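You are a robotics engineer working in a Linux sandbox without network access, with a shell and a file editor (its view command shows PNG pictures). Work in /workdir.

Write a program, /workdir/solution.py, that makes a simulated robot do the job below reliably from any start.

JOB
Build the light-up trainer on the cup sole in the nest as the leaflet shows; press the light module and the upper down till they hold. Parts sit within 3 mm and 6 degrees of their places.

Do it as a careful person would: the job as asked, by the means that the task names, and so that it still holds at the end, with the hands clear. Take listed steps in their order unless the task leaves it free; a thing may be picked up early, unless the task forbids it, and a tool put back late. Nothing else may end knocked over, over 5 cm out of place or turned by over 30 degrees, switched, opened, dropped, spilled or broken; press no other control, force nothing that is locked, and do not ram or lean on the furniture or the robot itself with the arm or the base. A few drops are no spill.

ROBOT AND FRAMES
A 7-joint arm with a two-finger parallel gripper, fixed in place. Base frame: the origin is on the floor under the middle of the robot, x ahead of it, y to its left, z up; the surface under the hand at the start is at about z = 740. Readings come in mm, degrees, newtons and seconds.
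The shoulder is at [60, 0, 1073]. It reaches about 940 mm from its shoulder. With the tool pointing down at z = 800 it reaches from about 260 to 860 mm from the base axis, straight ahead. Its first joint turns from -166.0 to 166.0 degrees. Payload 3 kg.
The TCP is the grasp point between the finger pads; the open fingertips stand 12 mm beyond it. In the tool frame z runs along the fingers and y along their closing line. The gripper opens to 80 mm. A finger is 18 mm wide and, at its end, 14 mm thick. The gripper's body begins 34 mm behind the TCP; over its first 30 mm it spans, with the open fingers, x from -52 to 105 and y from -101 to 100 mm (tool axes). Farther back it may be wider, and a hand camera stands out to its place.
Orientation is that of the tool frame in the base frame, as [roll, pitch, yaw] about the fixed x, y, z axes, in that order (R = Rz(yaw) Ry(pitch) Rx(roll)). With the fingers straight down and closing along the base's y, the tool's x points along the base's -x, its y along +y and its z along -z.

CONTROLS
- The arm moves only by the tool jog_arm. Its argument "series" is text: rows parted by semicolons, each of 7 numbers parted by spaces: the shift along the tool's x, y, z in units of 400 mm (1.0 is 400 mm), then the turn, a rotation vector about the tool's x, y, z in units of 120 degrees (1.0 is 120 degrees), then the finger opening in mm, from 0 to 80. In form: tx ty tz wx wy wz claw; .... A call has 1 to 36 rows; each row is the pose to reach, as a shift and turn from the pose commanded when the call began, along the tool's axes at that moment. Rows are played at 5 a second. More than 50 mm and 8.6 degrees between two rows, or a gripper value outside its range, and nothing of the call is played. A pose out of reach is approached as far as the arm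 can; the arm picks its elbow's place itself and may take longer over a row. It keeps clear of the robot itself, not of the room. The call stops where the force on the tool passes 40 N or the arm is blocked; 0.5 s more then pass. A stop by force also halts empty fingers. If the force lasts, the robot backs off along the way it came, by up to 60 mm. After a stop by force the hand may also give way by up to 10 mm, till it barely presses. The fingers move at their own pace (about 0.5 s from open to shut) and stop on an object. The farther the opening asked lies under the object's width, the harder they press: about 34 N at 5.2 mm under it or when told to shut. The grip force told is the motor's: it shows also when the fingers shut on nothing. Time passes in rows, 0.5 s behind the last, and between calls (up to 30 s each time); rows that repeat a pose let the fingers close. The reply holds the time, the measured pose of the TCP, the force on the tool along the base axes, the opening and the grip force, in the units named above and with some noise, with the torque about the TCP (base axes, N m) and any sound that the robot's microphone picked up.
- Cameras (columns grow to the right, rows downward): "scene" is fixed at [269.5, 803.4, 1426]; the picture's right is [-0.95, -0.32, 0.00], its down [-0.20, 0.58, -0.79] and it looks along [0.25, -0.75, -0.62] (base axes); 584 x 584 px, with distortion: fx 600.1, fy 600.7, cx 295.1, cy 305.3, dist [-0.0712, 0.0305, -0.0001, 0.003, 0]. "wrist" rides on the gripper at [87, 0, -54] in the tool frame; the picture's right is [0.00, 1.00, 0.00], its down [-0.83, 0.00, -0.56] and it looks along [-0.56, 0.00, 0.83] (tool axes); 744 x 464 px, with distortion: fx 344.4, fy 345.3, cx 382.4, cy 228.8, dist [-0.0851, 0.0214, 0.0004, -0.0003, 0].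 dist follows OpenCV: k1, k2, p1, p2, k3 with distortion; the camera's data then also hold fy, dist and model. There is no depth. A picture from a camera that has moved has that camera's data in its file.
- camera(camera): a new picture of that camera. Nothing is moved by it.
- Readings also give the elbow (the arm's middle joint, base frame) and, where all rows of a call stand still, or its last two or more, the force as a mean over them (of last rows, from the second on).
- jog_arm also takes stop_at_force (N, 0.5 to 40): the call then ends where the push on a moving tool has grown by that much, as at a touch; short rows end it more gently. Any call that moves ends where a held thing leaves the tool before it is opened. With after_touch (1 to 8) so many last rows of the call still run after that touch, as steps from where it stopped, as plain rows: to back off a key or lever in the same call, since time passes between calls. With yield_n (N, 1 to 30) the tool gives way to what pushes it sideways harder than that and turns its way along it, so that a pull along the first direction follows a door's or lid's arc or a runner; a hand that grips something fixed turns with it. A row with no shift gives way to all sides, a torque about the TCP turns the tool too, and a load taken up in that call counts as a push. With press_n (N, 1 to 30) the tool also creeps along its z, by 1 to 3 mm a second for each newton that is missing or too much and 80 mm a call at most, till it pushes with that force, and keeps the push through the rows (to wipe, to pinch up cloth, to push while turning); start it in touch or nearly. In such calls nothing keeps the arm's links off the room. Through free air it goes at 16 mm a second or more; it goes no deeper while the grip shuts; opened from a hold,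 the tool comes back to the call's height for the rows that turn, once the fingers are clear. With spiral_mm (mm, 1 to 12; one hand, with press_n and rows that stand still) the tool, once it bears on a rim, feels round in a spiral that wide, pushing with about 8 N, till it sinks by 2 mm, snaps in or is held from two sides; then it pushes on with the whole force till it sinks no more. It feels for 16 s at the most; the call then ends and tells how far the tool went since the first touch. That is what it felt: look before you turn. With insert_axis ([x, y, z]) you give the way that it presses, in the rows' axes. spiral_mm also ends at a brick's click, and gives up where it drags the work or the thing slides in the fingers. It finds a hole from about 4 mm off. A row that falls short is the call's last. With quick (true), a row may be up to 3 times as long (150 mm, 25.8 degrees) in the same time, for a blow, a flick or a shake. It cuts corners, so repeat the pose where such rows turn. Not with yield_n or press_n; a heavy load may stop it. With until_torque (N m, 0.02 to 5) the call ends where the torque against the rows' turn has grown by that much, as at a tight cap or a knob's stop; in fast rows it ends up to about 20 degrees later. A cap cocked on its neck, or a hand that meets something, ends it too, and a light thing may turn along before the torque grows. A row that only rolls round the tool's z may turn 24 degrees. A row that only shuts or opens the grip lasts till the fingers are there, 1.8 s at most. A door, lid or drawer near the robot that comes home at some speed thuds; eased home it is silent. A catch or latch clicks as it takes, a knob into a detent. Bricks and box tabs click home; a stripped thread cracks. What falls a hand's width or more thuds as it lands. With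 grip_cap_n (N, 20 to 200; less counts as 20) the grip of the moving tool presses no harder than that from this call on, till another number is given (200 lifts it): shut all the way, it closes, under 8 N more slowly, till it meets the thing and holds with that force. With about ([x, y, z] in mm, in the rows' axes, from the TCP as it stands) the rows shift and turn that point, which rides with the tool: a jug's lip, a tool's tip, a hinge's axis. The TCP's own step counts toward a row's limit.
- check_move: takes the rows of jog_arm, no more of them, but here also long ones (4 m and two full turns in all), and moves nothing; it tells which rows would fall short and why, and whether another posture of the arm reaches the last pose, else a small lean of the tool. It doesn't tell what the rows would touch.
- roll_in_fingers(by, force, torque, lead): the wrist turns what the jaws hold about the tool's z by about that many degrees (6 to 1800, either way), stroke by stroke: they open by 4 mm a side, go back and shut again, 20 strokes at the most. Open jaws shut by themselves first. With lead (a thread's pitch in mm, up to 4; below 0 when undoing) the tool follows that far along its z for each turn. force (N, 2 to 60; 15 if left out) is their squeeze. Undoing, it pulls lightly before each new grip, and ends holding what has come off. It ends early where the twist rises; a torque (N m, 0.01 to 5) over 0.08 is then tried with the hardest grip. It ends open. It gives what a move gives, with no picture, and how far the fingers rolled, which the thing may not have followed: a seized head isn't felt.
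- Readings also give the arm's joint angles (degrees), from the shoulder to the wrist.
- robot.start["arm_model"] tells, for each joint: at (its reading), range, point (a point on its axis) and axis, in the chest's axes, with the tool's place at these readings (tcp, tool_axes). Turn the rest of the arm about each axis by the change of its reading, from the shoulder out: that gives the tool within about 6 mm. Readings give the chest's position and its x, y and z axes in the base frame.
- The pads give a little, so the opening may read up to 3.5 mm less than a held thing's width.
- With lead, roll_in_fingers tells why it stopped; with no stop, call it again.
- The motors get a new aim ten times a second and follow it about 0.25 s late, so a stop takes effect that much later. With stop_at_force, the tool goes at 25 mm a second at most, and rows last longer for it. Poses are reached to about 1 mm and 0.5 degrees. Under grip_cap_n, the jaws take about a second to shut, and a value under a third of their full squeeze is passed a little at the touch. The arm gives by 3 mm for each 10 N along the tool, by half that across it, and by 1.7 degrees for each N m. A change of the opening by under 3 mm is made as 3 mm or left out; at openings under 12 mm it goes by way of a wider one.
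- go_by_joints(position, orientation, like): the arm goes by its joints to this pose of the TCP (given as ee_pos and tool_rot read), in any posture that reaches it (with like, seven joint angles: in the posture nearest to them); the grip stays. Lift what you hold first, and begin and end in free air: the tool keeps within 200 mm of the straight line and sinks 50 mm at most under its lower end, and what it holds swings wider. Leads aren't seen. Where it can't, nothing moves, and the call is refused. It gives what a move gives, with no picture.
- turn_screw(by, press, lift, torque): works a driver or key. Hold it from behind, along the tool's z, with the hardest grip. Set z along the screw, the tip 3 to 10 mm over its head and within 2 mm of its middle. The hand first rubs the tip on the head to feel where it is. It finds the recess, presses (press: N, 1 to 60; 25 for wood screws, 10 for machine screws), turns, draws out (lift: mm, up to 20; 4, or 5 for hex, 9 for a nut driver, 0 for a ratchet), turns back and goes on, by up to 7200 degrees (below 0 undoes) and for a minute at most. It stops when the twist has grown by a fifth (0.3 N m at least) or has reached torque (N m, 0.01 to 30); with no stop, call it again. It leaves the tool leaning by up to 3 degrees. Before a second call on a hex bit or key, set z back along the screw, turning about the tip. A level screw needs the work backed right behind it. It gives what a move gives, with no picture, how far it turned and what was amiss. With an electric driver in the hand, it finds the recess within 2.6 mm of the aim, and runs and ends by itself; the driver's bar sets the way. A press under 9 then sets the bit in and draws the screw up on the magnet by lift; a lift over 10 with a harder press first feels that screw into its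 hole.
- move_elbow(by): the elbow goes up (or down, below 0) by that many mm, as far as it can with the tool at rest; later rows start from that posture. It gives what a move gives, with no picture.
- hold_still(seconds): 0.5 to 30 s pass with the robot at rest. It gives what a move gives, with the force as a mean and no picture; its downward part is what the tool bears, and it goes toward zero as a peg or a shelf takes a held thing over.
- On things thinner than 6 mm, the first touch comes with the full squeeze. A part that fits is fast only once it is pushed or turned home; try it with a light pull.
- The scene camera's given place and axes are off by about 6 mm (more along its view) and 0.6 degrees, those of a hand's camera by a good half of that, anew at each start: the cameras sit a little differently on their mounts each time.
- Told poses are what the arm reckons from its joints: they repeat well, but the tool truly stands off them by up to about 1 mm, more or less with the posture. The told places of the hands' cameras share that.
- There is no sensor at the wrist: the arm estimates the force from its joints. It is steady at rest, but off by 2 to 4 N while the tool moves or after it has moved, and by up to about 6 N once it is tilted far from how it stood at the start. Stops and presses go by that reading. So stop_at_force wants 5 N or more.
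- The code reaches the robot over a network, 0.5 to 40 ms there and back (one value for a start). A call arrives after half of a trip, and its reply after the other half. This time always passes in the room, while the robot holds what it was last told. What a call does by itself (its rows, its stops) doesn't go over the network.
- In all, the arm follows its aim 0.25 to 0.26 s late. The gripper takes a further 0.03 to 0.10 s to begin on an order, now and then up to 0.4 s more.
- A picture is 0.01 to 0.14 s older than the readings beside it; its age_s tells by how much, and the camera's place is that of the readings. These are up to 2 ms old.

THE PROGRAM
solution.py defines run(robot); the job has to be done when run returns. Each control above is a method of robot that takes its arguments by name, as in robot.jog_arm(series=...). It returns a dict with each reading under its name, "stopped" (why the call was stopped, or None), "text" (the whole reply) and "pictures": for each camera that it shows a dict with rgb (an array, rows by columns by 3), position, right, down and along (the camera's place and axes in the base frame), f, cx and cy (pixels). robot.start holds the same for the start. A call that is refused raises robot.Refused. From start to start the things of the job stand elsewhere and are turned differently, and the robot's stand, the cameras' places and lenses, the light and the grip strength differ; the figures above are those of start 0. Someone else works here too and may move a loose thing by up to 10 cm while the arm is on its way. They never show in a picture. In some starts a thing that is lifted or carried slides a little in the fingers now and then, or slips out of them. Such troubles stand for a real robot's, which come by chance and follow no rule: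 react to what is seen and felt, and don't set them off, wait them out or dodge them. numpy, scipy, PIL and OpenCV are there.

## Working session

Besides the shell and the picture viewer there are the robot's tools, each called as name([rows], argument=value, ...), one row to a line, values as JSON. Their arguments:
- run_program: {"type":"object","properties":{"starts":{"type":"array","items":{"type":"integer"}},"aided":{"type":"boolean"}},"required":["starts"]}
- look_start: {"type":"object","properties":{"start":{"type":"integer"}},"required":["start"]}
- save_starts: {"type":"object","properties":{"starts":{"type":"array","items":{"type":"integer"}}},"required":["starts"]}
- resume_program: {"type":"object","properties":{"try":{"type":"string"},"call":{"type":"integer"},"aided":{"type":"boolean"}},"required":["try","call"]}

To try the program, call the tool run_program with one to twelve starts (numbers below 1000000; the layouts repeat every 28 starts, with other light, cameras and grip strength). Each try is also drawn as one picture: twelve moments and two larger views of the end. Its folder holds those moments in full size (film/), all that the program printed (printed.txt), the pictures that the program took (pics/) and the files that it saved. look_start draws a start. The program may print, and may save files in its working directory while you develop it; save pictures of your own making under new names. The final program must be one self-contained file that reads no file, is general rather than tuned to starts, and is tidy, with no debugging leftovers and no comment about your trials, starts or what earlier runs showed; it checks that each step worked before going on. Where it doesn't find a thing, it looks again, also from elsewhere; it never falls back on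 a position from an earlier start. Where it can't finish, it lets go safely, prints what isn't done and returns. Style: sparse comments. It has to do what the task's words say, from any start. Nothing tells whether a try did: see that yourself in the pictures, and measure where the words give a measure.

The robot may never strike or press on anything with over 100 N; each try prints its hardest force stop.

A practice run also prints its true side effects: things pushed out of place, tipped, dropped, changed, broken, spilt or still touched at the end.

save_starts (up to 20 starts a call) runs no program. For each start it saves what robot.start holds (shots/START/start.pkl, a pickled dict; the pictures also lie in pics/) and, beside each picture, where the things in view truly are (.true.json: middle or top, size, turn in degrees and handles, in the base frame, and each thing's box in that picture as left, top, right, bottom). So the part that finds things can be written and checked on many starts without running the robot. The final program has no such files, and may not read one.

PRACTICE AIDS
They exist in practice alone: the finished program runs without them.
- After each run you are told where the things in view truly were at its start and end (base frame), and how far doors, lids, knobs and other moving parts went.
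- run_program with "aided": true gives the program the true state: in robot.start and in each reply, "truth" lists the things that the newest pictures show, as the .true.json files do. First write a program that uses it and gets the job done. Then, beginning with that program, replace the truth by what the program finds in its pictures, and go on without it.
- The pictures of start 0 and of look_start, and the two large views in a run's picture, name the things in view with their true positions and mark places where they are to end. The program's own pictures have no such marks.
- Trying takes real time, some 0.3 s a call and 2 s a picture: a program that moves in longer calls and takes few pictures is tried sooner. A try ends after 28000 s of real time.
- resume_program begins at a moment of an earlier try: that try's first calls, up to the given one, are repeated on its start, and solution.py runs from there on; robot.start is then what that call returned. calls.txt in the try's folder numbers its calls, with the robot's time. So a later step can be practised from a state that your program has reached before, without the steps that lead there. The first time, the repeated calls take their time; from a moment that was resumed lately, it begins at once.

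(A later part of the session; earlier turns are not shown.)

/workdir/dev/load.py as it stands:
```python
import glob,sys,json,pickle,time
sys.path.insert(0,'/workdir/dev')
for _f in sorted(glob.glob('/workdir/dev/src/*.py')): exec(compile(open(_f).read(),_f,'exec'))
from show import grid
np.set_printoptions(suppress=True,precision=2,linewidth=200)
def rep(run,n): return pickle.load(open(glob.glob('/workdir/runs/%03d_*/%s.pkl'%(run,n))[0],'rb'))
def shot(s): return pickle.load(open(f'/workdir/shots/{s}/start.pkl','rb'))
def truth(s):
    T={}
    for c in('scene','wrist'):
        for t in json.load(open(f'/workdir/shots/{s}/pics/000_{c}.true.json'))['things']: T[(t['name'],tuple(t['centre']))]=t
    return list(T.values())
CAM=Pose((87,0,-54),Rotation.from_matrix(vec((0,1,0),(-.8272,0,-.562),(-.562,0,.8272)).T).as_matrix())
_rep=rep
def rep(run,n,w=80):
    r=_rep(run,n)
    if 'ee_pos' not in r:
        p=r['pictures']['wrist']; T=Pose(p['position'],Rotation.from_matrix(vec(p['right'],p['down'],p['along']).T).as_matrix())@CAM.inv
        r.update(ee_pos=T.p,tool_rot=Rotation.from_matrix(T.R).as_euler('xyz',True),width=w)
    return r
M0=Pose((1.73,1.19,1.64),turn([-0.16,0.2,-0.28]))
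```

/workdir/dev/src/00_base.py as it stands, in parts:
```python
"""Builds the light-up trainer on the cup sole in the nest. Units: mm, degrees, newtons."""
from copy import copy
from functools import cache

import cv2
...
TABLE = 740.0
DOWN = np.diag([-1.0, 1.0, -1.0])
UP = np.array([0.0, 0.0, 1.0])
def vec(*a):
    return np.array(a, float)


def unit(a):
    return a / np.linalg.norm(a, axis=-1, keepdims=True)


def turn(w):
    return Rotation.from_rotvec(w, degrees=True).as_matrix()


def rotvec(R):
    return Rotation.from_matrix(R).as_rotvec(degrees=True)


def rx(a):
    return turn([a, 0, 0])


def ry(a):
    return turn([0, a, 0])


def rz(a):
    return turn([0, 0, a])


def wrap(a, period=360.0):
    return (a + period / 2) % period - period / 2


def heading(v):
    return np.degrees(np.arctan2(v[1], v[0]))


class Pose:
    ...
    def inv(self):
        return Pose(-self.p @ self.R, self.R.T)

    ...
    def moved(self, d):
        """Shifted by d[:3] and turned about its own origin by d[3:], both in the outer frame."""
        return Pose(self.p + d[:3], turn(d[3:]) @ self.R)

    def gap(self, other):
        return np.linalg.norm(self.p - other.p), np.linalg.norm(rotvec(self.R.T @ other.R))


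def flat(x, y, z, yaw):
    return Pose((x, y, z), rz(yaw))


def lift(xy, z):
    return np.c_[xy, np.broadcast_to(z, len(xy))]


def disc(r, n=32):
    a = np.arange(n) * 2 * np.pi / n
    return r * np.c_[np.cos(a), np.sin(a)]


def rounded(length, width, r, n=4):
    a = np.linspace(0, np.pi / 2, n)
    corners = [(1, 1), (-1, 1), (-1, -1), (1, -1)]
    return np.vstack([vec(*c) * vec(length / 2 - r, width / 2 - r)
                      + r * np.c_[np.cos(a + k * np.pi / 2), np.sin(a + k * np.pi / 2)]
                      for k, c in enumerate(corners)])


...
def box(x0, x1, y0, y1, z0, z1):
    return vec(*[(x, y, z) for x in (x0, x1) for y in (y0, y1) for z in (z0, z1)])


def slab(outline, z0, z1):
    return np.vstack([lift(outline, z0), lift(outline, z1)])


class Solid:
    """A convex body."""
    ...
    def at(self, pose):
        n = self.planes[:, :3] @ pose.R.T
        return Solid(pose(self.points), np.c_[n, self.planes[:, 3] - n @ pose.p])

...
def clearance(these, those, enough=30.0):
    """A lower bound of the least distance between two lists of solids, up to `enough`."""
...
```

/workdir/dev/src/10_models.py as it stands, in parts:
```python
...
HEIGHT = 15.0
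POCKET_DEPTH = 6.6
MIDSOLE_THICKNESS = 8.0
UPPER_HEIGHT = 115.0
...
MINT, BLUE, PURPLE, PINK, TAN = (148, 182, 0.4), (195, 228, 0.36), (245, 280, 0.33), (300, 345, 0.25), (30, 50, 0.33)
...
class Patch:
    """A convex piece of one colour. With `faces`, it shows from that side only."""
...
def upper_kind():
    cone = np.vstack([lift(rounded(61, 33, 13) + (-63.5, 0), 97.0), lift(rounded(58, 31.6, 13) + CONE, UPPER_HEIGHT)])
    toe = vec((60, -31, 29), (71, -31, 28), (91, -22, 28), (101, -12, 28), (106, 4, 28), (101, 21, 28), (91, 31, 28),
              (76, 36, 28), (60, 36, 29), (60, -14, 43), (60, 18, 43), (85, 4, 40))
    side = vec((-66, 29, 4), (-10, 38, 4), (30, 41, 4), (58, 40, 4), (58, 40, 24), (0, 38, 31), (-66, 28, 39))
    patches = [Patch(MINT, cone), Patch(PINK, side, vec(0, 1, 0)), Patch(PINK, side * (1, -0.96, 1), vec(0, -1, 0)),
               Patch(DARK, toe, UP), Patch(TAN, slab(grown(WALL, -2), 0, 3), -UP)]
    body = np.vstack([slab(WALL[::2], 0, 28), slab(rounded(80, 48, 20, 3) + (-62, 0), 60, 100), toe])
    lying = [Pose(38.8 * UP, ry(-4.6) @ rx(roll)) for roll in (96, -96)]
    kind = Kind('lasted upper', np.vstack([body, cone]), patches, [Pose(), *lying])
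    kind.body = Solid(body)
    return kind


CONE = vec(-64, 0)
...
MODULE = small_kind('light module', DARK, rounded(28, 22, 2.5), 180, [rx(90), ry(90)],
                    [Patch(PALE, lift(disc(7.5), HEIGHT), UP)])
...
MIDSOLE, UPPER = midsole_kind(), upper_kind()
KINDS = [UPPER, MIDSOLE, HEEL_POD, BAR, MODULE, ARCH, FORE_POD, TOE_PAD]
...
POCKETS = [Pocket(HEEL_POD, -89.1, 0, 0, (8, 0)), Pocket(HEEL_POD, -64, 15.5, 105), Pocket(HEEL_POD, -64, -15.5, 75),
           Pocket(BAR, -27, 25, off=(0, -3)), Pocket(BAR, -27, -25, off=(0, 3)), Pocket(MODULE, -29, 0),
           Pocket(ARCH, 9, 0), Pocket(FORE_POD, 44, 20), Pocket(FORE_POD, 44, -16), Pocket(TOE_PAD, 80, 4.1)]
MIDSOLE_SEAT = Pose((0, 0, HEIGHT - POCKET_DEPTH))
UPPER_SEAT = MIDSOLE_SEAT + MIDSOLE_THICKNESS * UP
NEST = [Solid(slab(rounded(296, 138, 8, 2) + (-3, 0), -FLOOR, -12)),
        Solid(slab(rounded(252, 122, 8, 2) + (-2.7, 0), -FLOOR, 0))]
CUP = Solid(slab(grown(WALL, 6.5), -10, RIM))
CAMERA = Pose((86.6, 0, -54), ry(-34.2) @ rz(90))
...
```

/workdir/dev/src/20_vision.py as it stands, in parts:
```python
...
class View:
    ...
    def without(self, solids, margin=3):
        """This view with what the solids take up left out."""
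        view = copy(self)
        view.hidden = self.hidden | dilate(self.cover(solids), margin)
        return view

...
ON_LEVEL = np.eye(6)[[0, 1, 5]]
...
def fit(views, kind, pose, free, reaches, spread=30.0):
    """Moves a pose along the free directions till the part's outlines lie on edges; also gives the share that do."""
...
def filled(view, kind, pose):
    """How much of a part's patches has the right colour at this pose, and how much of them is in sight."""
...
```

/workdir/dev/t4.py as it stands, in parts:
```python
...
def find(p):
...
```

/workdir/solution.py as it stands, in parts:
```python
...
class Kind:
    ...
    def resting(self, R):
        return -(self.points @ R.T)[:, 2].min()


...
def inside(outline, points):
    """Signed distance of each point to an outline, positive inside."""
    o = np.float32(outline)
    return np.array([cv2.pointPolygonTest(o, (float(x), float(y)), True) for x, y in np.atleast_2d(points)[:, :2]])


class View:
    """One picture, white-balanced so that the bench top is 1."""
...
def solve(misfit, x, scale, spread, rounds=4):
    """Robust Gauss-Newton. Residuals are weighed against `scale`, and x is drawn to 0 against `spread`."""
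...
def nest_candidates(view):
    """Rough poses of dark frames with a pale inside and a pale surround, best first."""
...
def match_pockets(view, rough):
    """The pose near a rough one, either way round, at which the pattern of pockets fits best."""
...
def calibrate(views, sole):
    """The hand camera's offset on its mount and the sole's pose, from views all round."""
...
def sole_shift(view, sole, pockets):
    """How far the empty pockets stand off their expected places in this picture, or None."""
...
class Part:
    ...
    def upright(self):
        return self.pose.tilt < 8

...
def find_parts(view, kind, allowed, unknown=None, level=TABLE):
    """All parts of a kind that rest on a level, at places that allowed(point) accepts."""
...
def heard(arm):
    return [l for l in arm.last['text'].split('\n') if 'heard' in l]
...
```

View /workdir/dev/a.png

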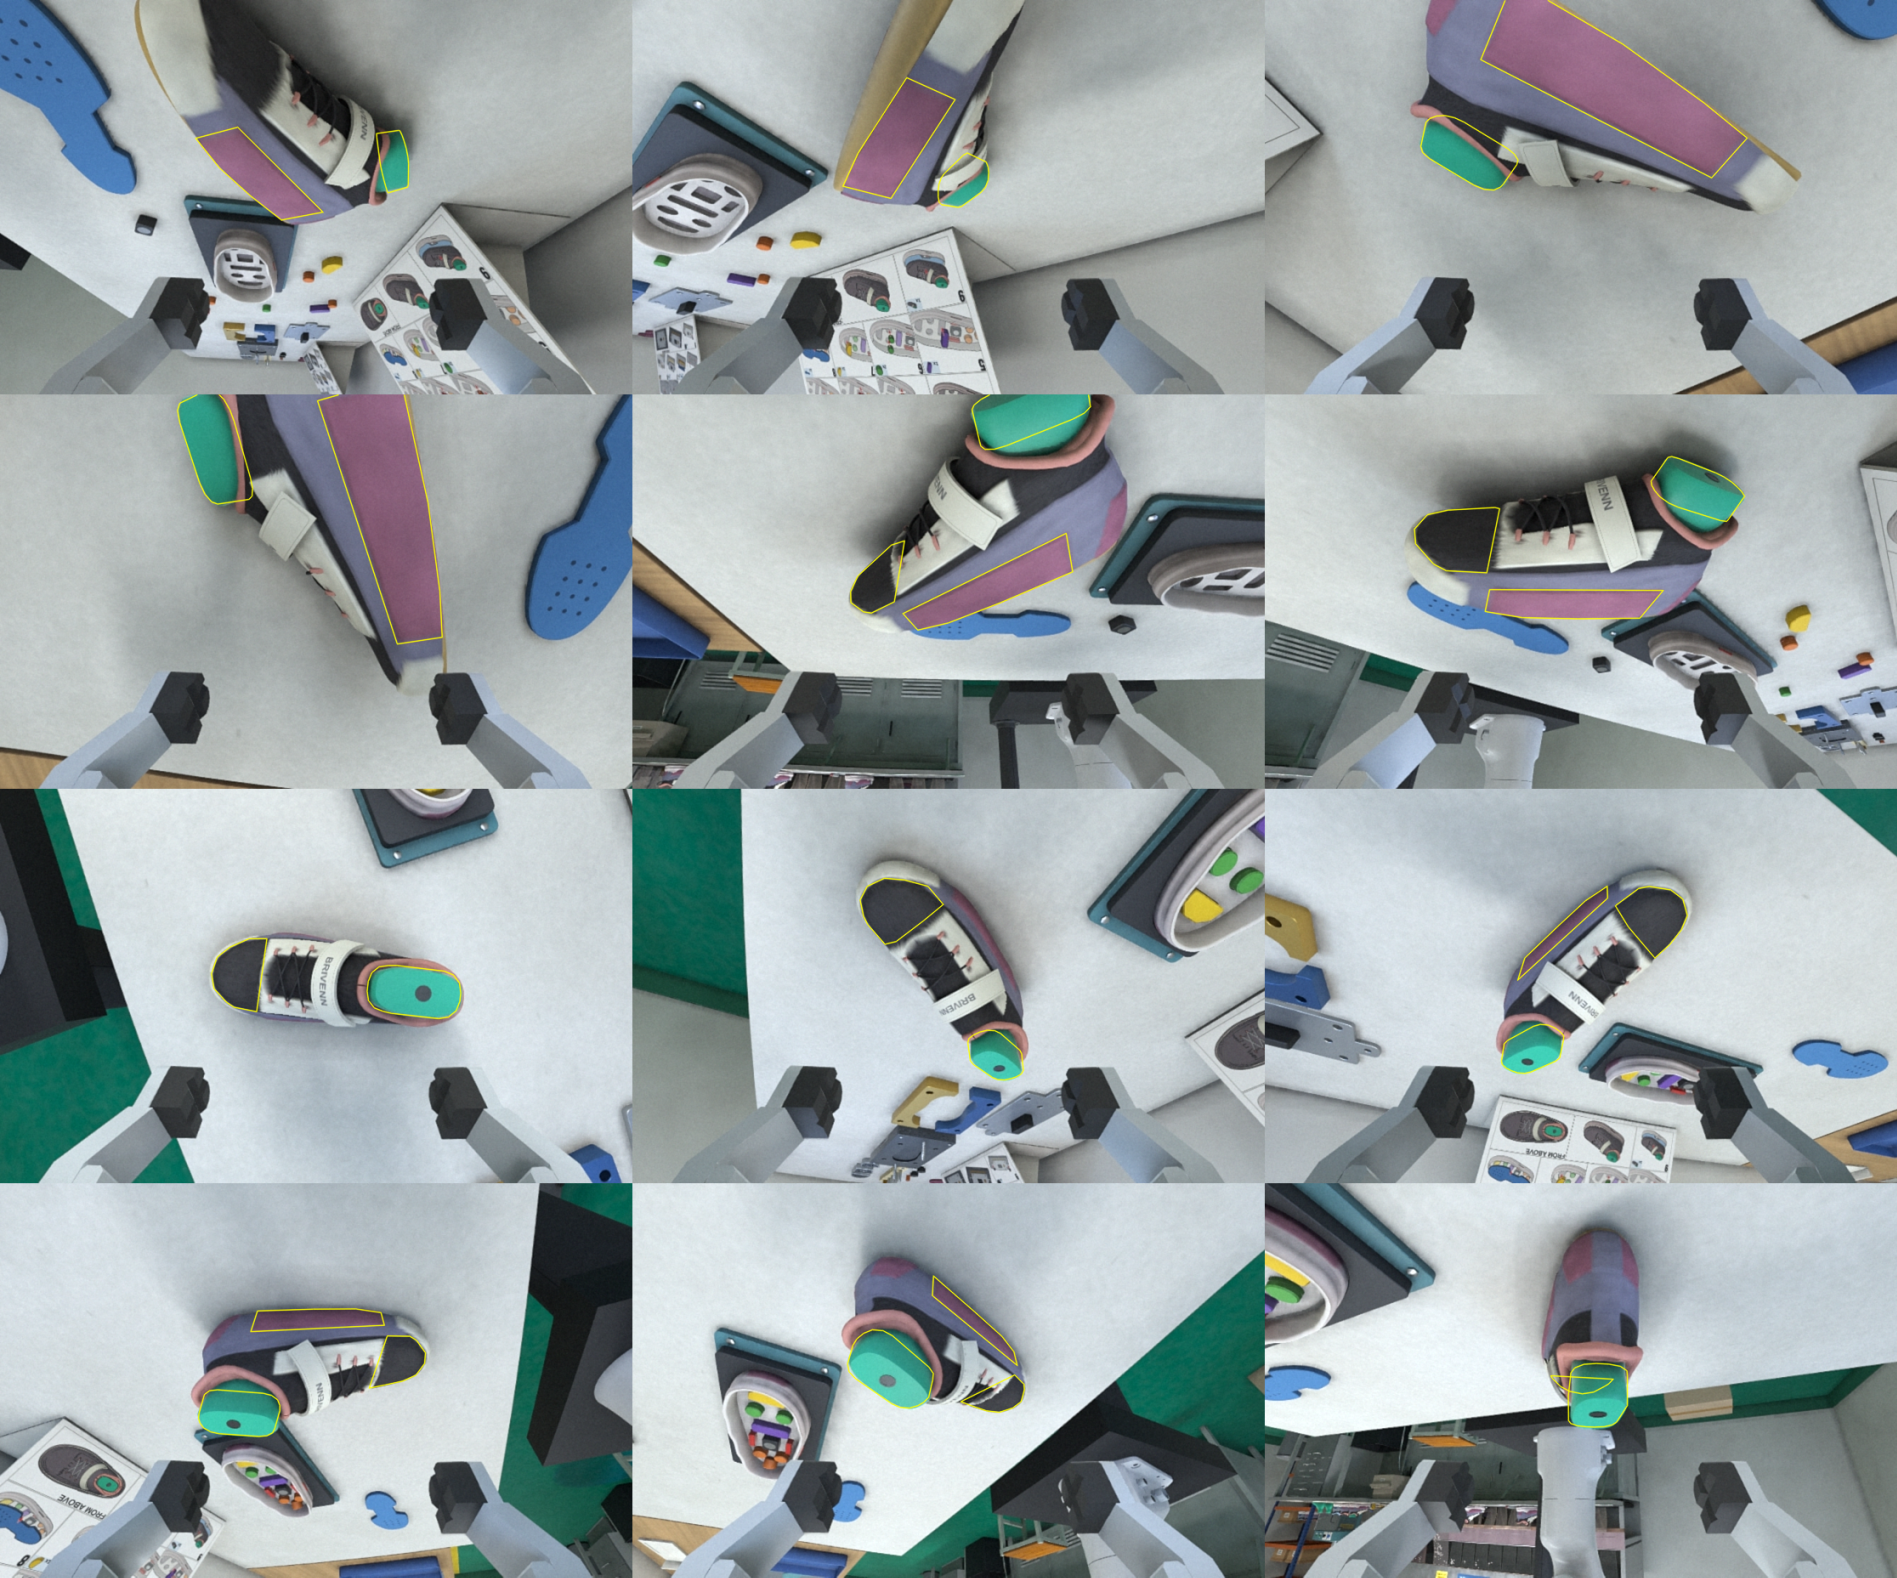

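```bash
cd /workdir; python - <<'E'
s=open('dev/src/10_models.py').read()
a=s.index("    toe = vec((60"); b=s.index("    patches = [Patch(MINT")
s=s[:a]+'''    toe = vec((56, -32, 33), (74, -31, 28), (90, -21, 30), (102, -10, 31), (106, 6, 31), (101, 20, 31), (89, 32, 28),
              (81, 35, 28), (58, 36, 33), (59, -14, 45), (58, 19, 44), (85, 5, 41))
    side = vec((-65, 30, 3), (-11, 37, 1), (30, 42, 1), (55, 42, 3), (55, 42, 25), (0, 38, 32), (-65, 32, 40))
'''+s[b:]
s=s.replace("Pose(38.8 * UP, ry(-4.6) @ rx(roll))","Pose(40.5 * UP, ry(-5.4) @ rx(roll))")
open('dev/src/10_models.py','w').write(s)
E
cat > dev/src/30_arm.py <<'E'
# ---------------------------------------------------------------- the arm

TIP = vec(0, 0, 12)
HAND = [Solid(p) for p in (np.vstack([box(-22, 22, -101, 101, -34, -34), box(-32, 32, -103, 103, -105, -65)]),
                           box(-53, -25, -18, 18, -80, -37),
                           np.vstack([box(97, 97, -16, 16, -43, -43), box(76, 110, -16, 16, -80, -58)]),
                           box(-42, 42, -92, 104, -145, -100),
                           slab(disc(52, 8), -265, -100))]
FINGER = [Solid(box(-9, 9, 0, 14, -6, 12)),
          Solid(np.vstack([box(-9, 9, 9, 14, -1, -1), box(-10.5, 10.5, 12, 26, -34, -19)]))]
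BALL = Solid(66 * np.vstack([lift(disc(0.72, 6), -0.75), lift(disc(1.08, 8), 0.0), lift(disc(0.72, 6), 0.75), UP, -UP]))


class Mishap(Exception):
    """A step went wrong and may be tried again."""


def fingers(pose, width):
    return [piece.at(pose @ flat(0, 0, 0, side) @ Pose((0, width / 2, 0))) for side in (0, 180) for piece in FINGER]


def pointing(at, yaw, lean=0.0):
    """A tool pose with the fingers down, or leaning about their closing line; the camera is on the -x side."""
    return Pose(at, rz(yaw) @ DOWN @ ry(lean))


def back(pose, by):
    return pose @ Pose((0, 0, -by))


def line(a, b, step=40.0, swing=8.0):
    """Poses from a, exclusive, to b."""
    d, w = b.p - a.p, rotvec(b.R @ a.R.T)
    n = int(np.ceil(max(np.linalg.norm(d) / step, np.linalg.norm(w) / swing, 1e-6)))
    return [a.moved(np.r_[d, w] * k / n) for k in range(1, n + 1)]


class Arm:
    def __init__(self, robot):
        self.robot, self.mount, self.bias = robot, Pose(), np.zeros(3)
        model = robot.start['arm_model']
        chest = vec(*robot.start['chest position'])
        self.zero, self.limits = vec(*model['at']), vec(*model['range'])
        self.pivots, self.axes = vec(*model['point']) + chest, unit(vec(*model['axis']))
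        self.tcp = Pose(chest + model['tcp'], Rotation.from_matrix(vec(*model['tool_axes']).T).as_matrix())
        self.shoulder = self.pivots[0]
        self.snaps, self.holding = 0, False
        self.read(robot.start)
        self.aim, self.claw = self.pose, self.width

    def read(self, reply):
        self.last = reply
        self.pose = Pose(self.bias + reply['ee_pos'], Rotation.from_euler('xyz', reply['tool_rot'], True).as_matrix())
        self.width = reply['width']
        self.snaps += any('heard' in row and 'snap' in row for row in reply['text'].splitlines())

    def look(self):
        view = View({**self.last, **self.robot.camera(camera='wrist')}, 'wrist', self.mount)
        drift = 0.4 * (view.tool.p - self.pose.p)
        self.bias, self.pose, self.aim = self.bias + drift, self.pose + drift, self.aim + drift
        return view

    # Kinematics

    def polar(self, pose):
        """Bearing, radius and height about the shoulder, then the tool's yaw and lean relative to the bearing."""
        d = pose.p - self.shoulder
        R = rz(-heading(d)) @ pose.R @ DOWN
        axis = np.cross(UP, R[:, 2])
        lean = axis * np.degrees(np.arccos(np.clip(R[2, 2], -1, 1))) / (np.linalg.norm(axis) + 1e-12)
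        yaw = wrap(heading((turn(-lean) @ R)[:, 0]) - 45) + 45
        return vec(heading(d), np.hypot(d[0], d[1]), pose.p[2], yaw, lean[0], lean[1])

    def unpolar(self, c):
        return flat(*self.shoulder[:2], 0, c[0]) @ Pose((c[1], 0, c[2]), turn([c[4], c[5], 0]) @ rz(c[3]) @ DOWN)

    def effort(self, a, b):
        """Degrees that the wrist has to turn between two poses."""
        return np.linalg.norm((self.polar(a) - self.polar(b))[3:])

    def posture(self, pose, spare=7.0):
        """The places of the joints with the elbow up, or None where the pose is out of reach."""
        c = self.polar(pose)
        q = vec(c[0], 0.14 * (c[1] - 330), 0, 150 - 0.13 * (c[1] - 200), 0, 50, -c[3])
        free = [0, 1, 3, 4, 5, 6]
        for _ in range(14):
            T, places, axes = Pose(), [], []
            for pivot, axis, R in zip(self.pivots, self.axes, turn(self.axes * (q - self.zero)[:, None])):
                places.append(T(pivot))
                axes.append(T.R @ axis)
                T = T @ Pose(pivot - R @ pivot, R)
            T = T @ self.tcp
            error = np.r_[pose.p - T.p, 4 * rotvec(pose.R @ T.R.T)]
            if np.linalg.norm(error) < 1:
                inner = np.all((q > self.limits[:, 0] + spare) & (q < self.limits[:, 1] - spare))
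                return places if inner and q[3] > 25 + spare else None
            J = np.c_[np.radians(np.cross(axes, T.p - vec(*places))), 4 * vec(*axes)][free]
            step = np.linalg.solve(J @ J.T + 0.01 * np.eye(6), J @ error)
            q[free] += step * min(1, 30 / abs(step).max())
        return None

    def room(self, pose, width, obstacles, enough, least=0.0, spare=7.0):
        """The clearance of fingers, hand and forearm at a pose, up to `enough`; negative where it is under `least`."""
        room = min(clearance(fingers(pose, width), obstacles, enough),
                   clearance([piece.at(pose) for piece in HAND], obstacles, enough + 4) - 4)
        joints = self.posture(pose, spare) if room >= least else None
        if joints:
            forearm = [BALL.at(Pose(p)) for p in np.linspace(joints[3], joints[4], 6)]
            room = min(room, clearance(forearm, obstacles, enough))
        return room if joints and room >= least else -1.0

    def arc(self, a, b, step):
        """Poses from a, exclusive, to b, swinging about the shoulder and inside the last joint's range."""
        a, d = self.polar(a), self.polar(b) - self.polar(a)
        way = np.linalg.norm([np.radians(d[0]) * (a[1] + max(d[1], 0)), d[1], d[2]])
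        swing = np.hypot(d[0] + d[3], np.hypot(d[4], d[5])) + 0.5 * min(abs(d[0]), np.hypot(d[4], d[5]))
        n = int(np.ceil(max(way / step, swing / (step / 5.5), 1e-6)))
        return [self.unpolar(a + d * k / n) for k in range(1, n + 1)]

    # Motion

    def play(self, poses, **options):
        """Runs through the poses; true where it was stopped on the way."""
        for k in range(0, len(poses), 36):
            steps = [self.aim.inv @ pose for pose in poses[k:k + 36]]
            series = '; '.join('%.6f %.6f %.6f %.6f %.6f %.6f %.2f' % (*s.p / 400, *rotvec(s.R) / 120, self.claw)
                               for s in steps)
            self.read(self.robot.jog_arm(series=series, **options))
            self.aim = poses[k:k + 36][-1]
            off, askew = self.aim.gap(self.pose)
            if self.last['stopped'] or off > 2.5 or askew > 1.2 or 'press_n' in options:
                self.aim = self.pose
            if self.holding and self.width < self.claw + 2:
                self.holding = False
                raise Mishap('the part left the fingers')
            if self.last['stopped']:
                return True
            if 'out of reach' in self.last['text'] and (off > 4 or askew > 2):
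                raise Mishap('a pose was out of reach')
        return False

    def go(self, poses):
        if self.play(poses + poses[-1:]):
            raise Mishap('the arm was stopped: ' + self.last['stopped'])

    def move(self, pose, step=25.0):
        self.go(line(self.aim, pose, step, step / 5))

    def settle(self, pose, within=0.35):
        """Goes to a pose nearby, aiming off by what the readings show to be left."""
        self.move(pose, 10)
        for _ in range(5):
            error = np.r_[self.pose.p - pose.p, rotvec(self.pose.R @ pose.R.T)]
            if np.linalg.norm(error[:3]) < within and abs(error[5]) < within:
                break
            aim = self.aim.moved(-0.6 * error)
            self.go([aim + 2.5 * UP, aim])

    def touch(self, pose, force=6.0, step=1.5):
        """Goes slowly toward a pose; true if it is stopped twice at one place on the way."""
        for _ in range(5):
            before = self.pose
            if not self.play(line(self.aim, pose, step, 2) + [pose], stop_at_force=force):
                return False
            if self.pose.gap(before)[0] < 0.7:
                break
        return True

    def press(self, force):
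        self.play([self.aim] * 6, press_n=force)

    def open(self, width):
        self.holding, self.claw = False, float(np.clip(width, 0, 80))
        self.play([self.aim] * 2)

    def grip(self, width):
        """Shuts the fingers on something of this width; true if that is what they find."""
        self.open(width - 9)
        self.play([self.aim] * 2)
        self.holding = self.claw + 2 < self.width < width + 1.5 and self.last['gripper_force'] > 10
        return self.holding

    def raise_elbow(self):
        if abs(self.last['joint angles'][2]) > 15:
            self.read(self.robot.move_elbow(by=300))
            self.aim = self.pose


E
cat > dev/src/40_bench.py <<'E'
# ---------------------------------------------------------------- the bench
# Its frame: origin on the top under the sole, x along the bench, y away from the robot.

WORK_AREA = rounded(1200, 720, 10) + (-10, -20)
LEAFLET = Solid(np.vstack([box(-235, 265, 200, 440, 0, 0), box(-235, 265, 330, 440, 270, 270)]))
SURROUNDINGS = [Solid(box(-1500, 1500, -1500, 1500, -200, -1.5)), Solid(box(-1500, 1500, 410, 900, 0, 1200)),
                Solid(box(580, 1500, -300, 410, 0, 50)), LEAFLET]


class Bench:
    """What is known to stand where."""

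    def __init__(self, sole, shoulder):
        self.sole, self.shoulder = sole, shoulder
        self.frame = flat(*sole.p[:2], TABLE, sole.yaw + (180 if sole.inv(shoulder)[1] > 0 else 0))
        self.nest = [solid.at(sole) for solid in (*NEST, CUP)]
        self.fixed = [solid.at(self.frame) for solid in SURROUNDINGS] + self.nest
        self.loose = []

    def obstacles(self, but=None):
        return self.fixed + [part.solid for part in self.loose if part is not but]

    def within(self, point):
        return inside(WORK_AREA, self.frame.inv(point))[0] > 0

    def unblocked(self, view, kind):
        """The view without what may hide a part of this kind or be taken for one."""
        solids = [solid.points for solid in self.nest] + [self.frame(LEAFLET.points + (0, 25, 0))]
        if kind is not UPPER:
            solids += [part.solid.points for part in self.loose if part.kind is UPPER]
        return view if kind is UPPER else view.without(solids)

    def update(self, view, kinds=KINDS, distance=480):
        """Takes in what a picture shows of the loose parts; gives the parts that it found."""
        def near(point):
            return np.linalg.norm(point - view.eye.p) < distance and self.within(point)

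        found = []
        for kind in kinds:
            clear = self.unblocked(view, kind)
            new = find_parts(clear, kind, near)
            if not kind.small:
                new = sorted(new, key=lambda part: part.score)[-1:]
            for old in [part for part in self.loose if part.kind is kind]:
                twins = [part for part in new if np.linalg.norm(part.middle - old.middle) < (14 if kind.small else 120)]
                right, shown = filled(clear, kind, old.pose)
                if twins and distance > 400 and twins[0].score < old.score and right > 0.6:
                    new.remove(twins[0])
                elif twins or (near(old.middle) and shown > 0.6 and right < 0.25):
                    self.loose.remove(old)
            self.loose += new
            found += new
        return found

    def spots(self, near, space, but=None):
        """Places of open bench in easy reach, nearest first."""
        places = self.frame(vec(*[(x, y, 0) for x in range(-460, 381, 30) for y in range(-300, 121, 30)]))
        reach = np.linalg.norm((places - self.shoulder)[:, :2], axis=1)
        edge = inside(WORK_AREA, self.frame.inv(places))
        places = places[(reach > 400) & (reach < 690) & (edge > space)]
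        zone, obstacles = Solid(slab(disc(space, 12), 2, 60)), self.obstacles(but)
        return [p for p in sorted(places, key=lambda p: np.linalg.norm(p - near))
                if clearance([zone.at(Pose(p))], obstacles, 1) > 0]


E
cat > dev/src/50_grips.py <<'E'
# ---------------------------------------------------------------- grips

BITE = 3.8
WAIST = vec(-3, 0.2, MIDSOLE_THICKNESS / 2)


class Grip:
    """The tool's pose in a part's frame, and the part's width between the fingers."""

    def __init__(self, pose, width):
        self.pose, self.width = pose, width


def width_across(kind, pose):
    return np.ptp(pose.inv(kind.points)[:, 1]) if kind.small else 40.6 if kind is MIDSOLE else 63.0


def both_ways(kind, pose):
    """A grip with the camera on either side."""
    return [Grip(pose @ flat(0, 0, 0, side), width_across(kind, pose)) for side in (0, 180)]


def pocket_grips(pocket):
    """Only the top edge is taken, so that the part is in its pocket before the fingertips meet its neighbours."""
    return both_ways(pocket.kind, pointing(TIP + (*pocket.off, HEIGHT - BITE), pocket.yaw))


def waist_grips():
    return both_ways(MIDSOLE, pointing(TIP + (*WAIST[:2], 1.5), 0))


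def cone_grips(lean=0.0, skew=0.0):
    """The last's cone is taken lengthwise."""
    return both_ways(UPPER, Pose((*CONE, UPPER_HEIGHT - 1), rz(skew) @ rx(-lean) @ rz(90) @ DOWN))


def upper_moves(part):
    """Grips on the upper wherever it lies, each with the attitude to set it down in and a cost."""
    side = np.sign(part.pose.R[2, 1]) if part.pose.tilt > 45 else 0
    leans = side * vec(48, 55, 65, 78, 90, 102) if side else vec(0, 20, -20, 40, -40)
    # The upper's weight turns it a little further in the fingers.
    return [(grip, rx(7 * side), abs(lean) / 3 + abs(skew))
            for lean in leans for skew in (0, 10, -10, 20, -20) for grip in cone_grips(lean, skew)]


def bench_moves(part):
    """The same for any other part. One that is tipped is turned about the closing line, far enough to fall upright."""
    kind, R = part.kind, part.pose.R
    middle = part.pose(WAIST if kind is MIDSOLE else kind.middle)
    if not kind.period and part.upright:
        yaws = np.arange(0, 180, 20)
    elif not kind.period:
        yaws = [heading(R[:, 2]), heading(R[:, 2]) + 90]
    else:
        level = R[:, np.argmin(abs(R[2]))]
        yaws = [part.pose.yaw] if kind is MIDSOLE else [heading(level), heading(level) + 90]
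    moves = []
    for yaw, side, lean, past in product(yaws, (0, 180), (0, 15, -15, 28, -28, 38, -38, 44), (3, -3)):
        tool = back(pointing(middle, yaw + side, lean), TIP[2] - past)
        tool += UP * max(0, TABLE + 1.5 - min(f.low[2] for f in fingers(tool, 0)))
        grip = Grip(part.pose.inv @ tool, width_across(kind, part.pose.inv @ tool))
        cost = abs(lean) + (20 if past < 0 else 0)
        moves.append((grip, R, cost + (0 if part.upright else 300)))
        for swing in () if part.upright else (82, -82, 72, -72, 62, -62):
            turned = turn(tool.R[:, 1] * swing) @ R
            if turned[2, 2] > R[2, 2] + 0.5:
                moves.append((grip, turned, cost + 3 * (90 - abs(swing))))
    return moves


E
cat > dev/src/60_job.py <<'E'
# ---------------------------------------------------------------- the job

LOOKOUTS = [(x, y, 0) for x in (-410, -140, 130, 390) for y in (-200, 110)]
PECKS = [np.zeros(2), *disc(1.2, 6), *disc(2.2, 6) @ rz(30)[:2, :2]]


class Job:
    def __init__(self, robot):
        self.robot, self.arm = robot, Arm(robot)
        self.bench = self.sole = None
        self.kind = self.grip = self.held = self.held_seen = None

    # Getting about

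    def travel(self, goal):
        """Goes up, across and down to a pose, as low as is clear for the arm and what it holds."""
        arm, obstacles = self.arm, self.bench.obstacles()
        step = 28.0 if arm.holding else 40.0
        load = self.kind.solid.at(self.held) if arm.holding else None
        margin = 20 if load and self.kind is UPPER else 10

        def clear(pose):
            if load and clearance([load.at(pose)], obstacles, margin) < margin:
                return False
            return arm.room(pose, max(arm.claw, arm.width), obstacles, 10, 10, 3) > 0

        def drawn_in(pose):
            c = arm.polar(pose)
            return arm.unpolar(vec(c[0], 520, c[2], np.clip(c[3], -60, 150), 0, 0))

        low = min(arm.aim.p[2], goal.p[2])
        for detour, height in product((False, True), np.arange(low, max(low + 1, 1050), 20)):
            a, b = [pose + UP * max(0, height - pose.p[2]) for pose in (arm.aim, goal)]
            stops = [a, drawn_in(a), drawn_in(b), b] if detour else [a, b]
            across = [pose for p, q in zip(stops, stops[1:]) for pose in arm.arc(p, q, step)]
            if all(map(clear, [a, *across[::-1]])):
                arm.go(line(arm.aim, a, step) + [a] + across + [b] + line(b, goal, 25))
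                return arm.raise_elbow()
        raise Mishap('no clear way was found')

    def look_at(self, target, distance, leans=(18, 0, 32), yaws=range(0, 360, 30), away_from=None):
        """A picture with the target in its middle."""
        arm, obstacles = self.arm, self.bench.obstacles()
        for further, lean in product((0, 60, 130), leans):
            eyes = [pointing((0, 0, 0), yaw, lean) for yaw in yaws]
            poses = [e + (target - (e @ CAMERA)((0, 0, distance + further))) for e in eyes]
            for pose in sorted(poses, key=lambda p: arm.effort(p, arm.aim)):
                if away_from and pose.R[:, 0] @ away_from.R[:, 0] > 0.5:
                    continue
                if arm.room(pose, arm.claw, obstacles, 16, 16) > 0:
                    self.travel(pose)
                    return arm.look()
        raise Mishap('no place to look from')

    # Finding things

    def find_nest(self):
        """Follows up likely places in the first pictures, then in pictures all round, from high above the bench."""
        arm = self.arm

        def look_out(bearing, radius):
            arm.go(arm.arc(arm.aim, arm.unpolar(vec(bearing, np.clip(radius, 330, 560), 1050, 0, 0, 0)), 40))
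            return arm.look()

        def leads(views):
            found = [match_pockets(view, rough) for view in views for _, rough in nest_candidates(view)]
            return sorted([f for f in found if arm.polar(f[1])[1] < 850], key=lambda f: -f[0])

        first = [View(self.robot.start, camera) for camera in ('scene', 'wrist')]
        for bearing in (None, 0, 50, 100, -50, -100):
            for _, rough in leads(first if bearing is None else [look_out(bearing, 450)])[:2]:
                c = arm.polar(rough)
                view = look_out(c[0], c[1] - 120)
                score, sole = max([match_pockets(view, rough)] + leads([view]), key=lambda f: f[0])
                log('nest', score, sole)  #D
                if score > 0.45:
                    self.sole, self.bench = sole, Bench(sole, arm.shoulder)
                    return
        raise Mishap('the nest was not found')

    def measure_nest(self):
        """Finds the sole's exact pose and the hand camera's offset."""
        arm, bearing = self.arm, self.arm.polar(self.sole)[0]
        views = [self.look_at(self.sole.p, distance, (lean, 12), bearing + yaw + vec(0, 20, -20))
                 for yaw, lean, distance in ((-90, 0, 220), (0, 0, 240), (45, 25, 250), (90, 0, 220), (180, 0, 220))]
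        mount, sole, error = calibrate(views, self.sole)
        log('calibrated', mount, sole, error)  #D
        if error > 0.5:
            self.find_nest()
            raise Mishap('the pictures of the sole do not agree')
        arm.mount, self.sole, self.bench = mount, sole, Bench(sole, arm.shoulder)

    def survey(self, kind=None, near=None, shift=0):
        """Looks over the bench, all of it or till a part of this kind shows clearly."""
        places = [self.bench.frame(p) + shift * vec(1, 0.6, 0) for p in LOOKOUTS]
        while places:
            near = self.arm.aim.p if near is None or kind is None else near
            places.sort(key=lambda p: -np.linalg.norm(p - near))
            try:
                view = self.look_at(places.pop(), 340, (12, 0, 28), away_from=self.arm.aim if shift else None)
            except Mishap:
                continue
            if any(part.kind is kind and part.score > 0.7 for part in self.bench.update(view)):
                break
        log('survey', [(p.kind.name, p.middle.round().tolist(), round(p.pose.tilt), round(p.score, 2)) for p in self.bench.loose])  #D

    def examine(self, part):
        """The part as a close look shows it, or None where it isn't there."""
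        kind, views = part.kind, []
        for leans in ((20, 32, 0), (32, 20, 0)):
            view = self.look_at(part.middle, 190 if kind.small else 270, leans,
                                away_from=views[0].tool if views else None)
            views.append(view)
            found = self.bench.update(view, KINDS if kind.small else [kind], 400)
            found = [p for p in found if p.kind is kind and p.score > 0.68]
            found.sort(key=lambda p: np.linalg.norm(p.middle - part.middle))
            log('examine', kind.name, [(p.pose, round(p.score, 2)) for p in found])  #D
            if found and np.linalg.norm(found[0].middle - part.middle) < 40:
                if kind is UPPER and not found[0].upright:
                    views.append(self.look_at(part.middle, 270, (5, 20, 32), away_from=view.tool))
                    self.bench.loose.remove(found[0])
                    found[0] = Part(kind, fit(views[-2:], kind, found[0].pose, np.eye(6), (12, 8, 5, 3, 3), 5)[0])
                    self.bench.loose.append(found[0])
                    log('  refined', found[0].pose)  #D
                return found[0]
            if part not in self.bench.loose and not any(p.kind is kind for p in self.bench.loose):
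                break
        self.bench.loose = [p for p in self.bench.loose
                            if p.kind is not kind or np.linalg.norm(p.middle - part.middle) > 20]
        return None

    def locate(self, kind):
        near, shifts = self.arm.aim.p, [0, 70, -70]
        for _ in range(12):
            known = [part for part in self.bench.loose if part.kind is kind]
            if known:
                near = max(known, key=lambda p: min(p.score, 0.8) - np.linalg.norm(p.middle - self.arm.aim.p) / 3000)
                part, near = self.examine(near), near.middle
                if part:
                    return part
            elif shifts:
                self.survey(kind, near, shifts.pop(0))
        raise Mishap('no %s was found' % kind.name)

    # Handling

    def opening(self, part, tool, grip):
        """The finger opening with which this pose can be reached round a part, and the room that it leaves."""
        obstacles = self.bench.obstacles(part)
        for extra in (16, 11, 6) if part.kind.small else (16, 11):
            room = self.arm.room(tool, grip.width + extra, obstacles, 6, 2 if extra < 16 else 2.9)
            if room > 0 and self.arm.room(back(tool, 45), grip.width + extra, obstacles, 2, 2) > 0:
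                return grip.width + extra, room + extra / 4
        return 0, 0

    def grasp(self, part, pose, grip, opening):
        """Takes a part, which stands at this pose, after a last look at it."""
        arm, kind = self.arm, part.kind
        arm.claw = opening
        self.travel(back(pose @ grip.pose, 45))
        view = self.bench.unblocked(arm.look(), kind)
        right, shown = filled(view, kind, pose)
        seen, share = fit([view], kind, pose, ON_LEVEL[:3 if kind.period or not part.upright else 2], (6, 3, 2))
        log('last look', kind.name, pose.inv @ seen, np.round([right, shown, share], 2), 'opening', opening)  #D
        if shown > 0.3 and right < (0.7 if kind.small else 0.5):
            raise Mishap('the %s has been moved' % kind.name)
        if shown > 0.6 and share > 0.6 and kind.small:
            pose = seen
        tool = pose @ grip.pose
        arm.move(back(tool, 20))
        if arm.touch(back(tool, 1), 8, 3):
            arm.move(back(tool, 45))
            raise Mishap('the fingers met something beside the %s' % kind.name)
        arm.settle(tool, 0.4 if kind.small else 0.8)
        self.kind, self.grip, self.held = kind, grip, arm.pose.inv @ pose
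        self.held -= vec(0, self.held(grip.pose.p)[1] + grip.pose.inv(grip.pose.p)[1], 0)
        if not arm.grip(grip.width):
            log('missed', arm.width, grip.width)  #D
            arm.open(opening)
            arm.move(back(tool, 45))
            raise Mishap('the fingers missed the %s' % kind.name)
        self.bench.loose.remove(part)
        self.held_seen = self.in_hand(arm.look())[0]
        log('gripped', arm.width, 'held', self.held @ grip.pose, 'seen', self.held_seen @ grip.pose)  #D
        arm.move(arm.aim + 25 * UP, 8)

    def in_hand(self, view):
        """The held part's pose in the tool's frame as the picture shows it, and how well that fits."""
        axes = np.kron(np.eye(2), view.tool.R.T)
        pose, share = fit([view], self.kind, view.tool @ self.held, axes[[0, 1, 2, 4]], (12, 7, 4, 2, 2), 3)
        return view.tool.inv @ pose, share

    def landing(self, grip, kind, attitude, spots):
        """The tool pose at which a part in this attitude can be set down on open bench, or None."""
        arm, obstacles = self.arm, self.bench.obstacles()
        tool = Pose(R=attitude) @ grip.pose
        low = min((kind.points @ attitude.T)[:, 2].min(), min(f.low[2] for f in fingers(tool, 0)) - 1.5)
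        if min(piece.at(tool).low[2] for piece in HAND) - low < 5:
            return None
        rest = Pose(-low * UP, attitude)
        for spot in spots[:40:3]:
            poses = [resting(kind, rest, yaw, kind.middle, spot) @ grip.pose for yaw in range(0, 360, 30)]
            for pose in sorted(poses, key=lambda p: arm.effort(p, arm.aim)):
                if all(arm.room(p, grip.width + 16, obstacles, 2, 2, 12) > 0 for p in (pose, back(pose, 50))):
                    return pose
        return None

    def set_down(self, landing):
        arm, kind = self.arm, self.kind
        self.travel(landing + 30 * UP)
        arm.move(landing + (3 if kind.small else 12) * UP, 10)
        arm.touch(landing - (0.5 if kind is not UPPER else 8) * UP, 6, 2)
        pose = arm.pose @ self.held
        arm.open(self.grip.width + 8)
        arm.open(self.grip.width + 16)
        arm.move(back(arm.aim, 50), 12)
        rest = max(kind.rests, key=lambda r: r.R[2] @ pose.R[2])
        self.bench.loose.append(Part(kind, resting(kind, rest, pose.yaw, kind.middle, pose(kind.middle))))

    def open_spots(self, kind, near, but=None):
        return self.bench.spots(near, 75 if kind.small else 135, but) or self.bench.spots(near, 45, but)

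    def shift(self, part):
        """Stands a part upright on open bench."""
        spots = self.open_spots(part.kind, part.middle, part)
        for grip, attitude, _ in sorted((upper_moves if part.kind is UPPER else bench_moves)(part), key=lambda m: m[2]):
            opening = self.opening(part, part.pose @ grip.pose, grip)[0]
            self.bench.loose.remove(part)
            landing = opening and self.landing(grip, part.kind, attitude, spots)
            self.bench.loose.append(part)
            if landing:
                log('shift', part.kind.name, self.arm.polar(part.pose @ grip.pose).round(), self.arm.polar(landing).round())  #D
                self.grasp(part, part.pose, grip, opening)
                return self.set_down(landing)
        raise Mishap('the %s cannot be taken where it lies' % part.kind.name)

    def take(self, kind, grips, seat):
        """Picks up a part by one of the grips that suit its seat, moving it first where none of them can be had."""
        arm = self.arm
        grips = [grip for grip in grips if arm.posture(seat @ grip.pose, 12)] or grips
        for _ in range(4):
            part, options = self.locate(kind), []
            for grip, spin in product(grips, range(0, 360, kind.period or 15)) if part.upright else ():
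                pose = part.pose @ flat(0, 0, 0, spin)
                opening, room = self.opening(part, pose @ grip.pose, grip)
                if opening:
                    turning = arm.effort(pose @ grip.pose, arm.aim) + arm.effort(pose @ grip.pose, seat @ grip.pose)
                    options.append((room - turning / 200, pose, grip, opening))
            if options:
                return self.grasp(part, *max(options, key=lambda o: o[0])[1:])
            self.shift(part)
        raise Mishap('the %s cannot be brought into a good place' % kind.name)

    def bring(self, seat, above):
        """Carries the held part over its seat; gives the tool pose at which it is seated."""
        def goal():
            return Pose((seat @ self.held.inv).p, (seat @ self.grip.pose).R)

        self.travel(goal() + above * UP)
        view = self.arm.look()
        seen, share = self.in_hand(view)
        slide = self.grip.pose.inv @ self.held_seen.inv @ seen @ self.grip.pose
        log('hover', self.kind.name, 'slide', slide, round(share, 2), 'sole', sole_shift(view, self.sole, POCKETS))  #D
        return goal()

    def lower(self, goal, start, deep_enough):
        """Lowers the held part from `start` over its seat, feeling round while it stands on an edge."""
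        arm = self.arm
        for peck in PECKS:
            shift = self.sole.R @ np.r_[peck, 0]
            arm.settle(goal + shift + start * UP)
            arm.touch(arm.aim - (start + 2) * UP)
            height = arm.pose.p[2] - goal.p[2]
            log('lower', peck.round(1), self.sole.R.T @ (arm.pose.p - goal.p), 'tip', self.sole.inv(arm.pose(TIP))[2].round(2))  #D
            if height < deep_enough:
                return
            arm.move(arm.aim + max(start - height, 1) * UP, 3)
        arm.move(goal + 45 * UP, 8)
        raise Mishap('the %s does not go in' % self.kind.name)

    def feel(self, tool):
        """Touches down with shut fingers; gives how far the tool stays above this pose."""
        arm = self.arm
        arm.open(0)
        arm.move(tool + 12 * UP, 8)
        arm.touch(tool - 3 * UP, 7, 2)
        return arm.pose.p[2] - tool.p[2]

    def press_home(self, snaps):
        """Pushes on, harder and harder, till the catch is heard."""
        for force in (12, 22, 30, 30):
            self.arm.press(force)
            log('press', force, self.sole.inv(self.arm.pose(TIP)), self.arm.snaps)  #D
            if self.arm.snaps > snaps and force > 12:
                return True
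        return False

    # The leaflet's steps

    def over_sole(self, distance=185):
        return self.look_at(self.sole((0, 0, 8)), distance, (26, 34, 18), self.sole.yaw + vec(90, -90))

    def sits(self, view, kind, seat):
        """Whether the picture shows a part in its seat."""
        seat = self.sole @ seat
        pose, share = fit([view], kind, seat, ON_LEVEL[:3 if kind.period else 2], (6, 4, 2))
        off, askew = pose.gap(seat)
        right = filled(view, kind, pose)[0]
        log('sits', kind.name, seat.inv @ pose, round(share, 2), round(right, 2))  #D
        return off < 2.3 and askew < 4.5 and share > 0.5 and right > 0.75

    def fit_part(self, pocket):
        arm, kind, snaps = self.arm, pocket.kind, self.arm.snaps
        self.take(kind, pocket_grips(pocket), self.sole @ pocket.seat)
        # At the heel the fingers only fit between the walls when they come from the toe's side.
        aside = self.sole.R[:, 0] * (10 if pocket.off[0] else 0)
        goal = self.bring(self.sole @ pocket.seat + aside, 42) - aside
        arm.move(goal + aside + 12 * UP, 10)
        self.lower(goal, POCKET_DEPTH + 1.5, POCKET_DEPTH - 1.4)
        arm.open(self.grip.width + (-0.3 if pocket.off[0] else 2))
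        if pocket.off[0]:
            arm.move(arm.aim + 1.4 * aside, 4)
        arm.move(arm.aim + 18 * UP, 5)
        top = self.sole @ pocket.seat @ Pose(TIP + (*np.clip(pocket.off, -3, 3), HEIGHT), self.grip.pose.R)
        height = self.feel(top)
        log('felt', height)  #D
        pressed = kind is not MODULE or (height < 3.5 and self.press_home(snaps))
        arm.move(top + 40 * UP, 10)
        view = self.over_sole()
        log('sole', sole_shift(view, self.sole, POCKETS[POCKETS.index(pocket) + 1:] or POCKETS), truth(self))  #D
        if not (pressed and self.sits(view, kind, pocket.seat) and height < (3.5 if kind is MODULE else 1.6)):
            raise Mishap('the %s does not sit in its pocket' % kind.name)

    def fit_midsole(self):
        arm = self.arm
        self.take(MIDSOLE, waist_grips(), self.sole @ MIDSOLE_SEAT)
        goal = self.bring(self.sole @ MIDSOLE_SEAT, 36)
        self.lower(goal, 16, 3)
        arm.open(self.grip.width + 2.5)
        arm.move(arm.aim + 25 * UP, 5)
        heights = []
        for x in (65, -75):
            top = self.sole @ UPPER_SEAT @ Pose(TIP + (x, 0, 0), self.grip.pose.R)
            arm.move(top + 20 * UP)
            heights.append(self.feel(top))
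            arm.move(top + 20 * UP)
        log('felt', heights)  #D
        if not (self.sits(self.over_sole(220), MIDSOLE, MIDSOLE_SEAT) and max(heights) < 2):
            raise Mishap('the midsole does not lie flat in the cup')

    def fit_upper(self):
        arm, snaps = self.arm, self.arm.snaps
        self.take(UPPER, cone_grips(), self.sole @ UPPER_SEAT)
        goal = self.bring(self.sole @ UPPER_SEAT, 32)
        self.lower(goal, 9, 3.5)
        arm.open(78)
        arm.move(arm.aim + 35 * UP, 8)
        top = self.sole @ UPPER_SEAT @ Pose(TIP + (-50, 0, UPPER_HEIGHT), self.grip.pose.R)
        height = self.feel(top)
        log('felt', height)  #D
        pressed = height < 4.5 and self.press_home(snaps)
        arm.move(top + 45 * UP, 10)
        self.bench.fixed.append(UPPER.solid.at(self.sole @ UPPER_SEAT))
        if not (pressed and self.sits(self.over_sole(320), UPPER, UPPER_SEAT)):
            raise Mishap('the upper is not pressed home')

    def recover(self):
        """Brings the hand clear, and what it still holds back onto the bench."""
        arm = self.arm
        arm.move(arm.aim + UP * np.clip(840 - arm.aim.p[2], 0, 50), 8)
        if arm.holding:
            spots = self.open_spots(self.kind, arm.aim.p)
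            landing = self.landing(self.grip, self.kind, (arm.aim @ self.held).R, spots)
            if landing:
                self.set_down(landing)

    def steps(self):
        yield 'finding the nest', self.find_nest
        yield 'measuring the sole', self.measure_nest
        yield 'looking over the bench', self.survey
        for pocket in POCKETS:
            yield 'fitting a ' + pocket.kind.name, partial(self.fit_part, pocket)
        yield 'fitting the midsole', self.fit_midsole
        yield 'fitting the upper', self.fit_upper

    def attempt(self, step, tries=4):
        for _ in range(tries):
            try:
                step()
                return True
            except (Mishap, self.robot.Refused) as trouble:
                print('Trouble:', trouble)
                log('  at', self.arm.pose, self.arm.width, self.arm.last['text'][-150:].replace('\n', '|'), truth(self))  #D
                if 'sit' in str(trouble) or 'flat' in str(trouble) or 'pressed' in str(trouble): return False  #D
                with suppress(Mishap, self.robot.Refused):
                    self.recover()
        return False


def run(robot):
    job = Job(robot)
    steps = list(job.steps())
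    while steps and job.attempt(steps[0][1]):
        steps.pop(0)
    print('Not done: ' + ', '.join(name for name, _ in steps) if steps else 'The trainer is built.')
E
python - <<'E'
s=open('/workdir/dev/src/00_base.py').read()
s=s.replace('from copy import copy\nfrom functools import cache\n','from contextlib import suppress\nfrom copy import copy\nfrom functools import cache, partial\nfrom itertools import product\n')
open('/workdir/dev/src/00_base.py','w').write(s)
E
cat > dev/exp/dbg.py <<'E'


import pickle, time as _time
np.set_printoptions(suppress=True, precision=2, linewidth=250, legacy='1.25')
_S = {'n': 0, 'arm': None, 'truth': None, 'calls': 0}
def log(*a):
    print('%5.0f p%d' % (_S['arm'].last['clock'], _S['n']), *a)
def truth(job):
    if not _S['truth'] or not job.sole: return ''
    return [(t['name'][:5], *job.sole.inv(t['centre']).round().astype(int).tolist(), int(wrap(t['yaw'] - job.sole.yaw)), t['tilt']) for t in _S['truth'] if np.linalg.norm(job.sole.inv(t['centre'])[:2] / (150, 75)) < 1 and (t['name'] == 'cup sole' or job.kind and t['name'] == job.kind.name)]
_init = Arm.__init__
def _new_init(self, robot):
    class Spy:
        start, Refused = robot.start, robot.Refused
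        def __getattr__(s, k): return getattr(robot, k)
        def camera(s, **k):
            r = robot.camera(**k); _S['n'] += 1; _S['truth'] = r.get('truth')
            pickle.dump({**self.last, **r, 'mount': (self.mount.p, self.mount.R)}, open('p%d.pkl' % _S['n'], 'wb')); return r
    _S['arm'] = self
    _init(self, Spy())
Arm.__init__ = _new_init
E
cat > dev/mk.sh <<'E'
#!/bin/bash
# usage: mk.sh final | mk.sh [extra files]
cd /workdir
if [ "$1" = final ]; then cat dev/src/*.py | grep -v '#D$' > solution.py; else cat dev/src/*.py dev/exp/dbg.py "$@" > solution.py; fi
python -m py_compile solution.py && wc -l solution.py
E
dev/mk.sh; df -h /workdir | tail -1; du -sh runs; python -c "import numpy; print(numpy.__version__)"; grep -n "class Refused" -B2 -A3 /dev/null; python - <<'E'
exec(open('/workdir/dev/load.py').read())
print(shot(3).keys()); print(shot(3)['arm_model']['range'])
E
```

```text
1414 solution.py
/dev/vda        252G  2.2G   80G   3% /
600M	runs
2.3.5
dict_keys(['stopped', 'text', 'clock', 'ee_pos', 'tool_rot', 'ft_force', 'torque', 'width', 'gripper_force', 'joint angles', 'elbow', 'chest position', 'chest axes', 'pictures', 'arm_model'])
[[-164.0, 164.0], [-99.0, 99.0], [-164.0, 164.0], [6.0, 174.0], [-164.0, 164.0], [-33.0, 179.0], [-209.0, 119.0]]
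```

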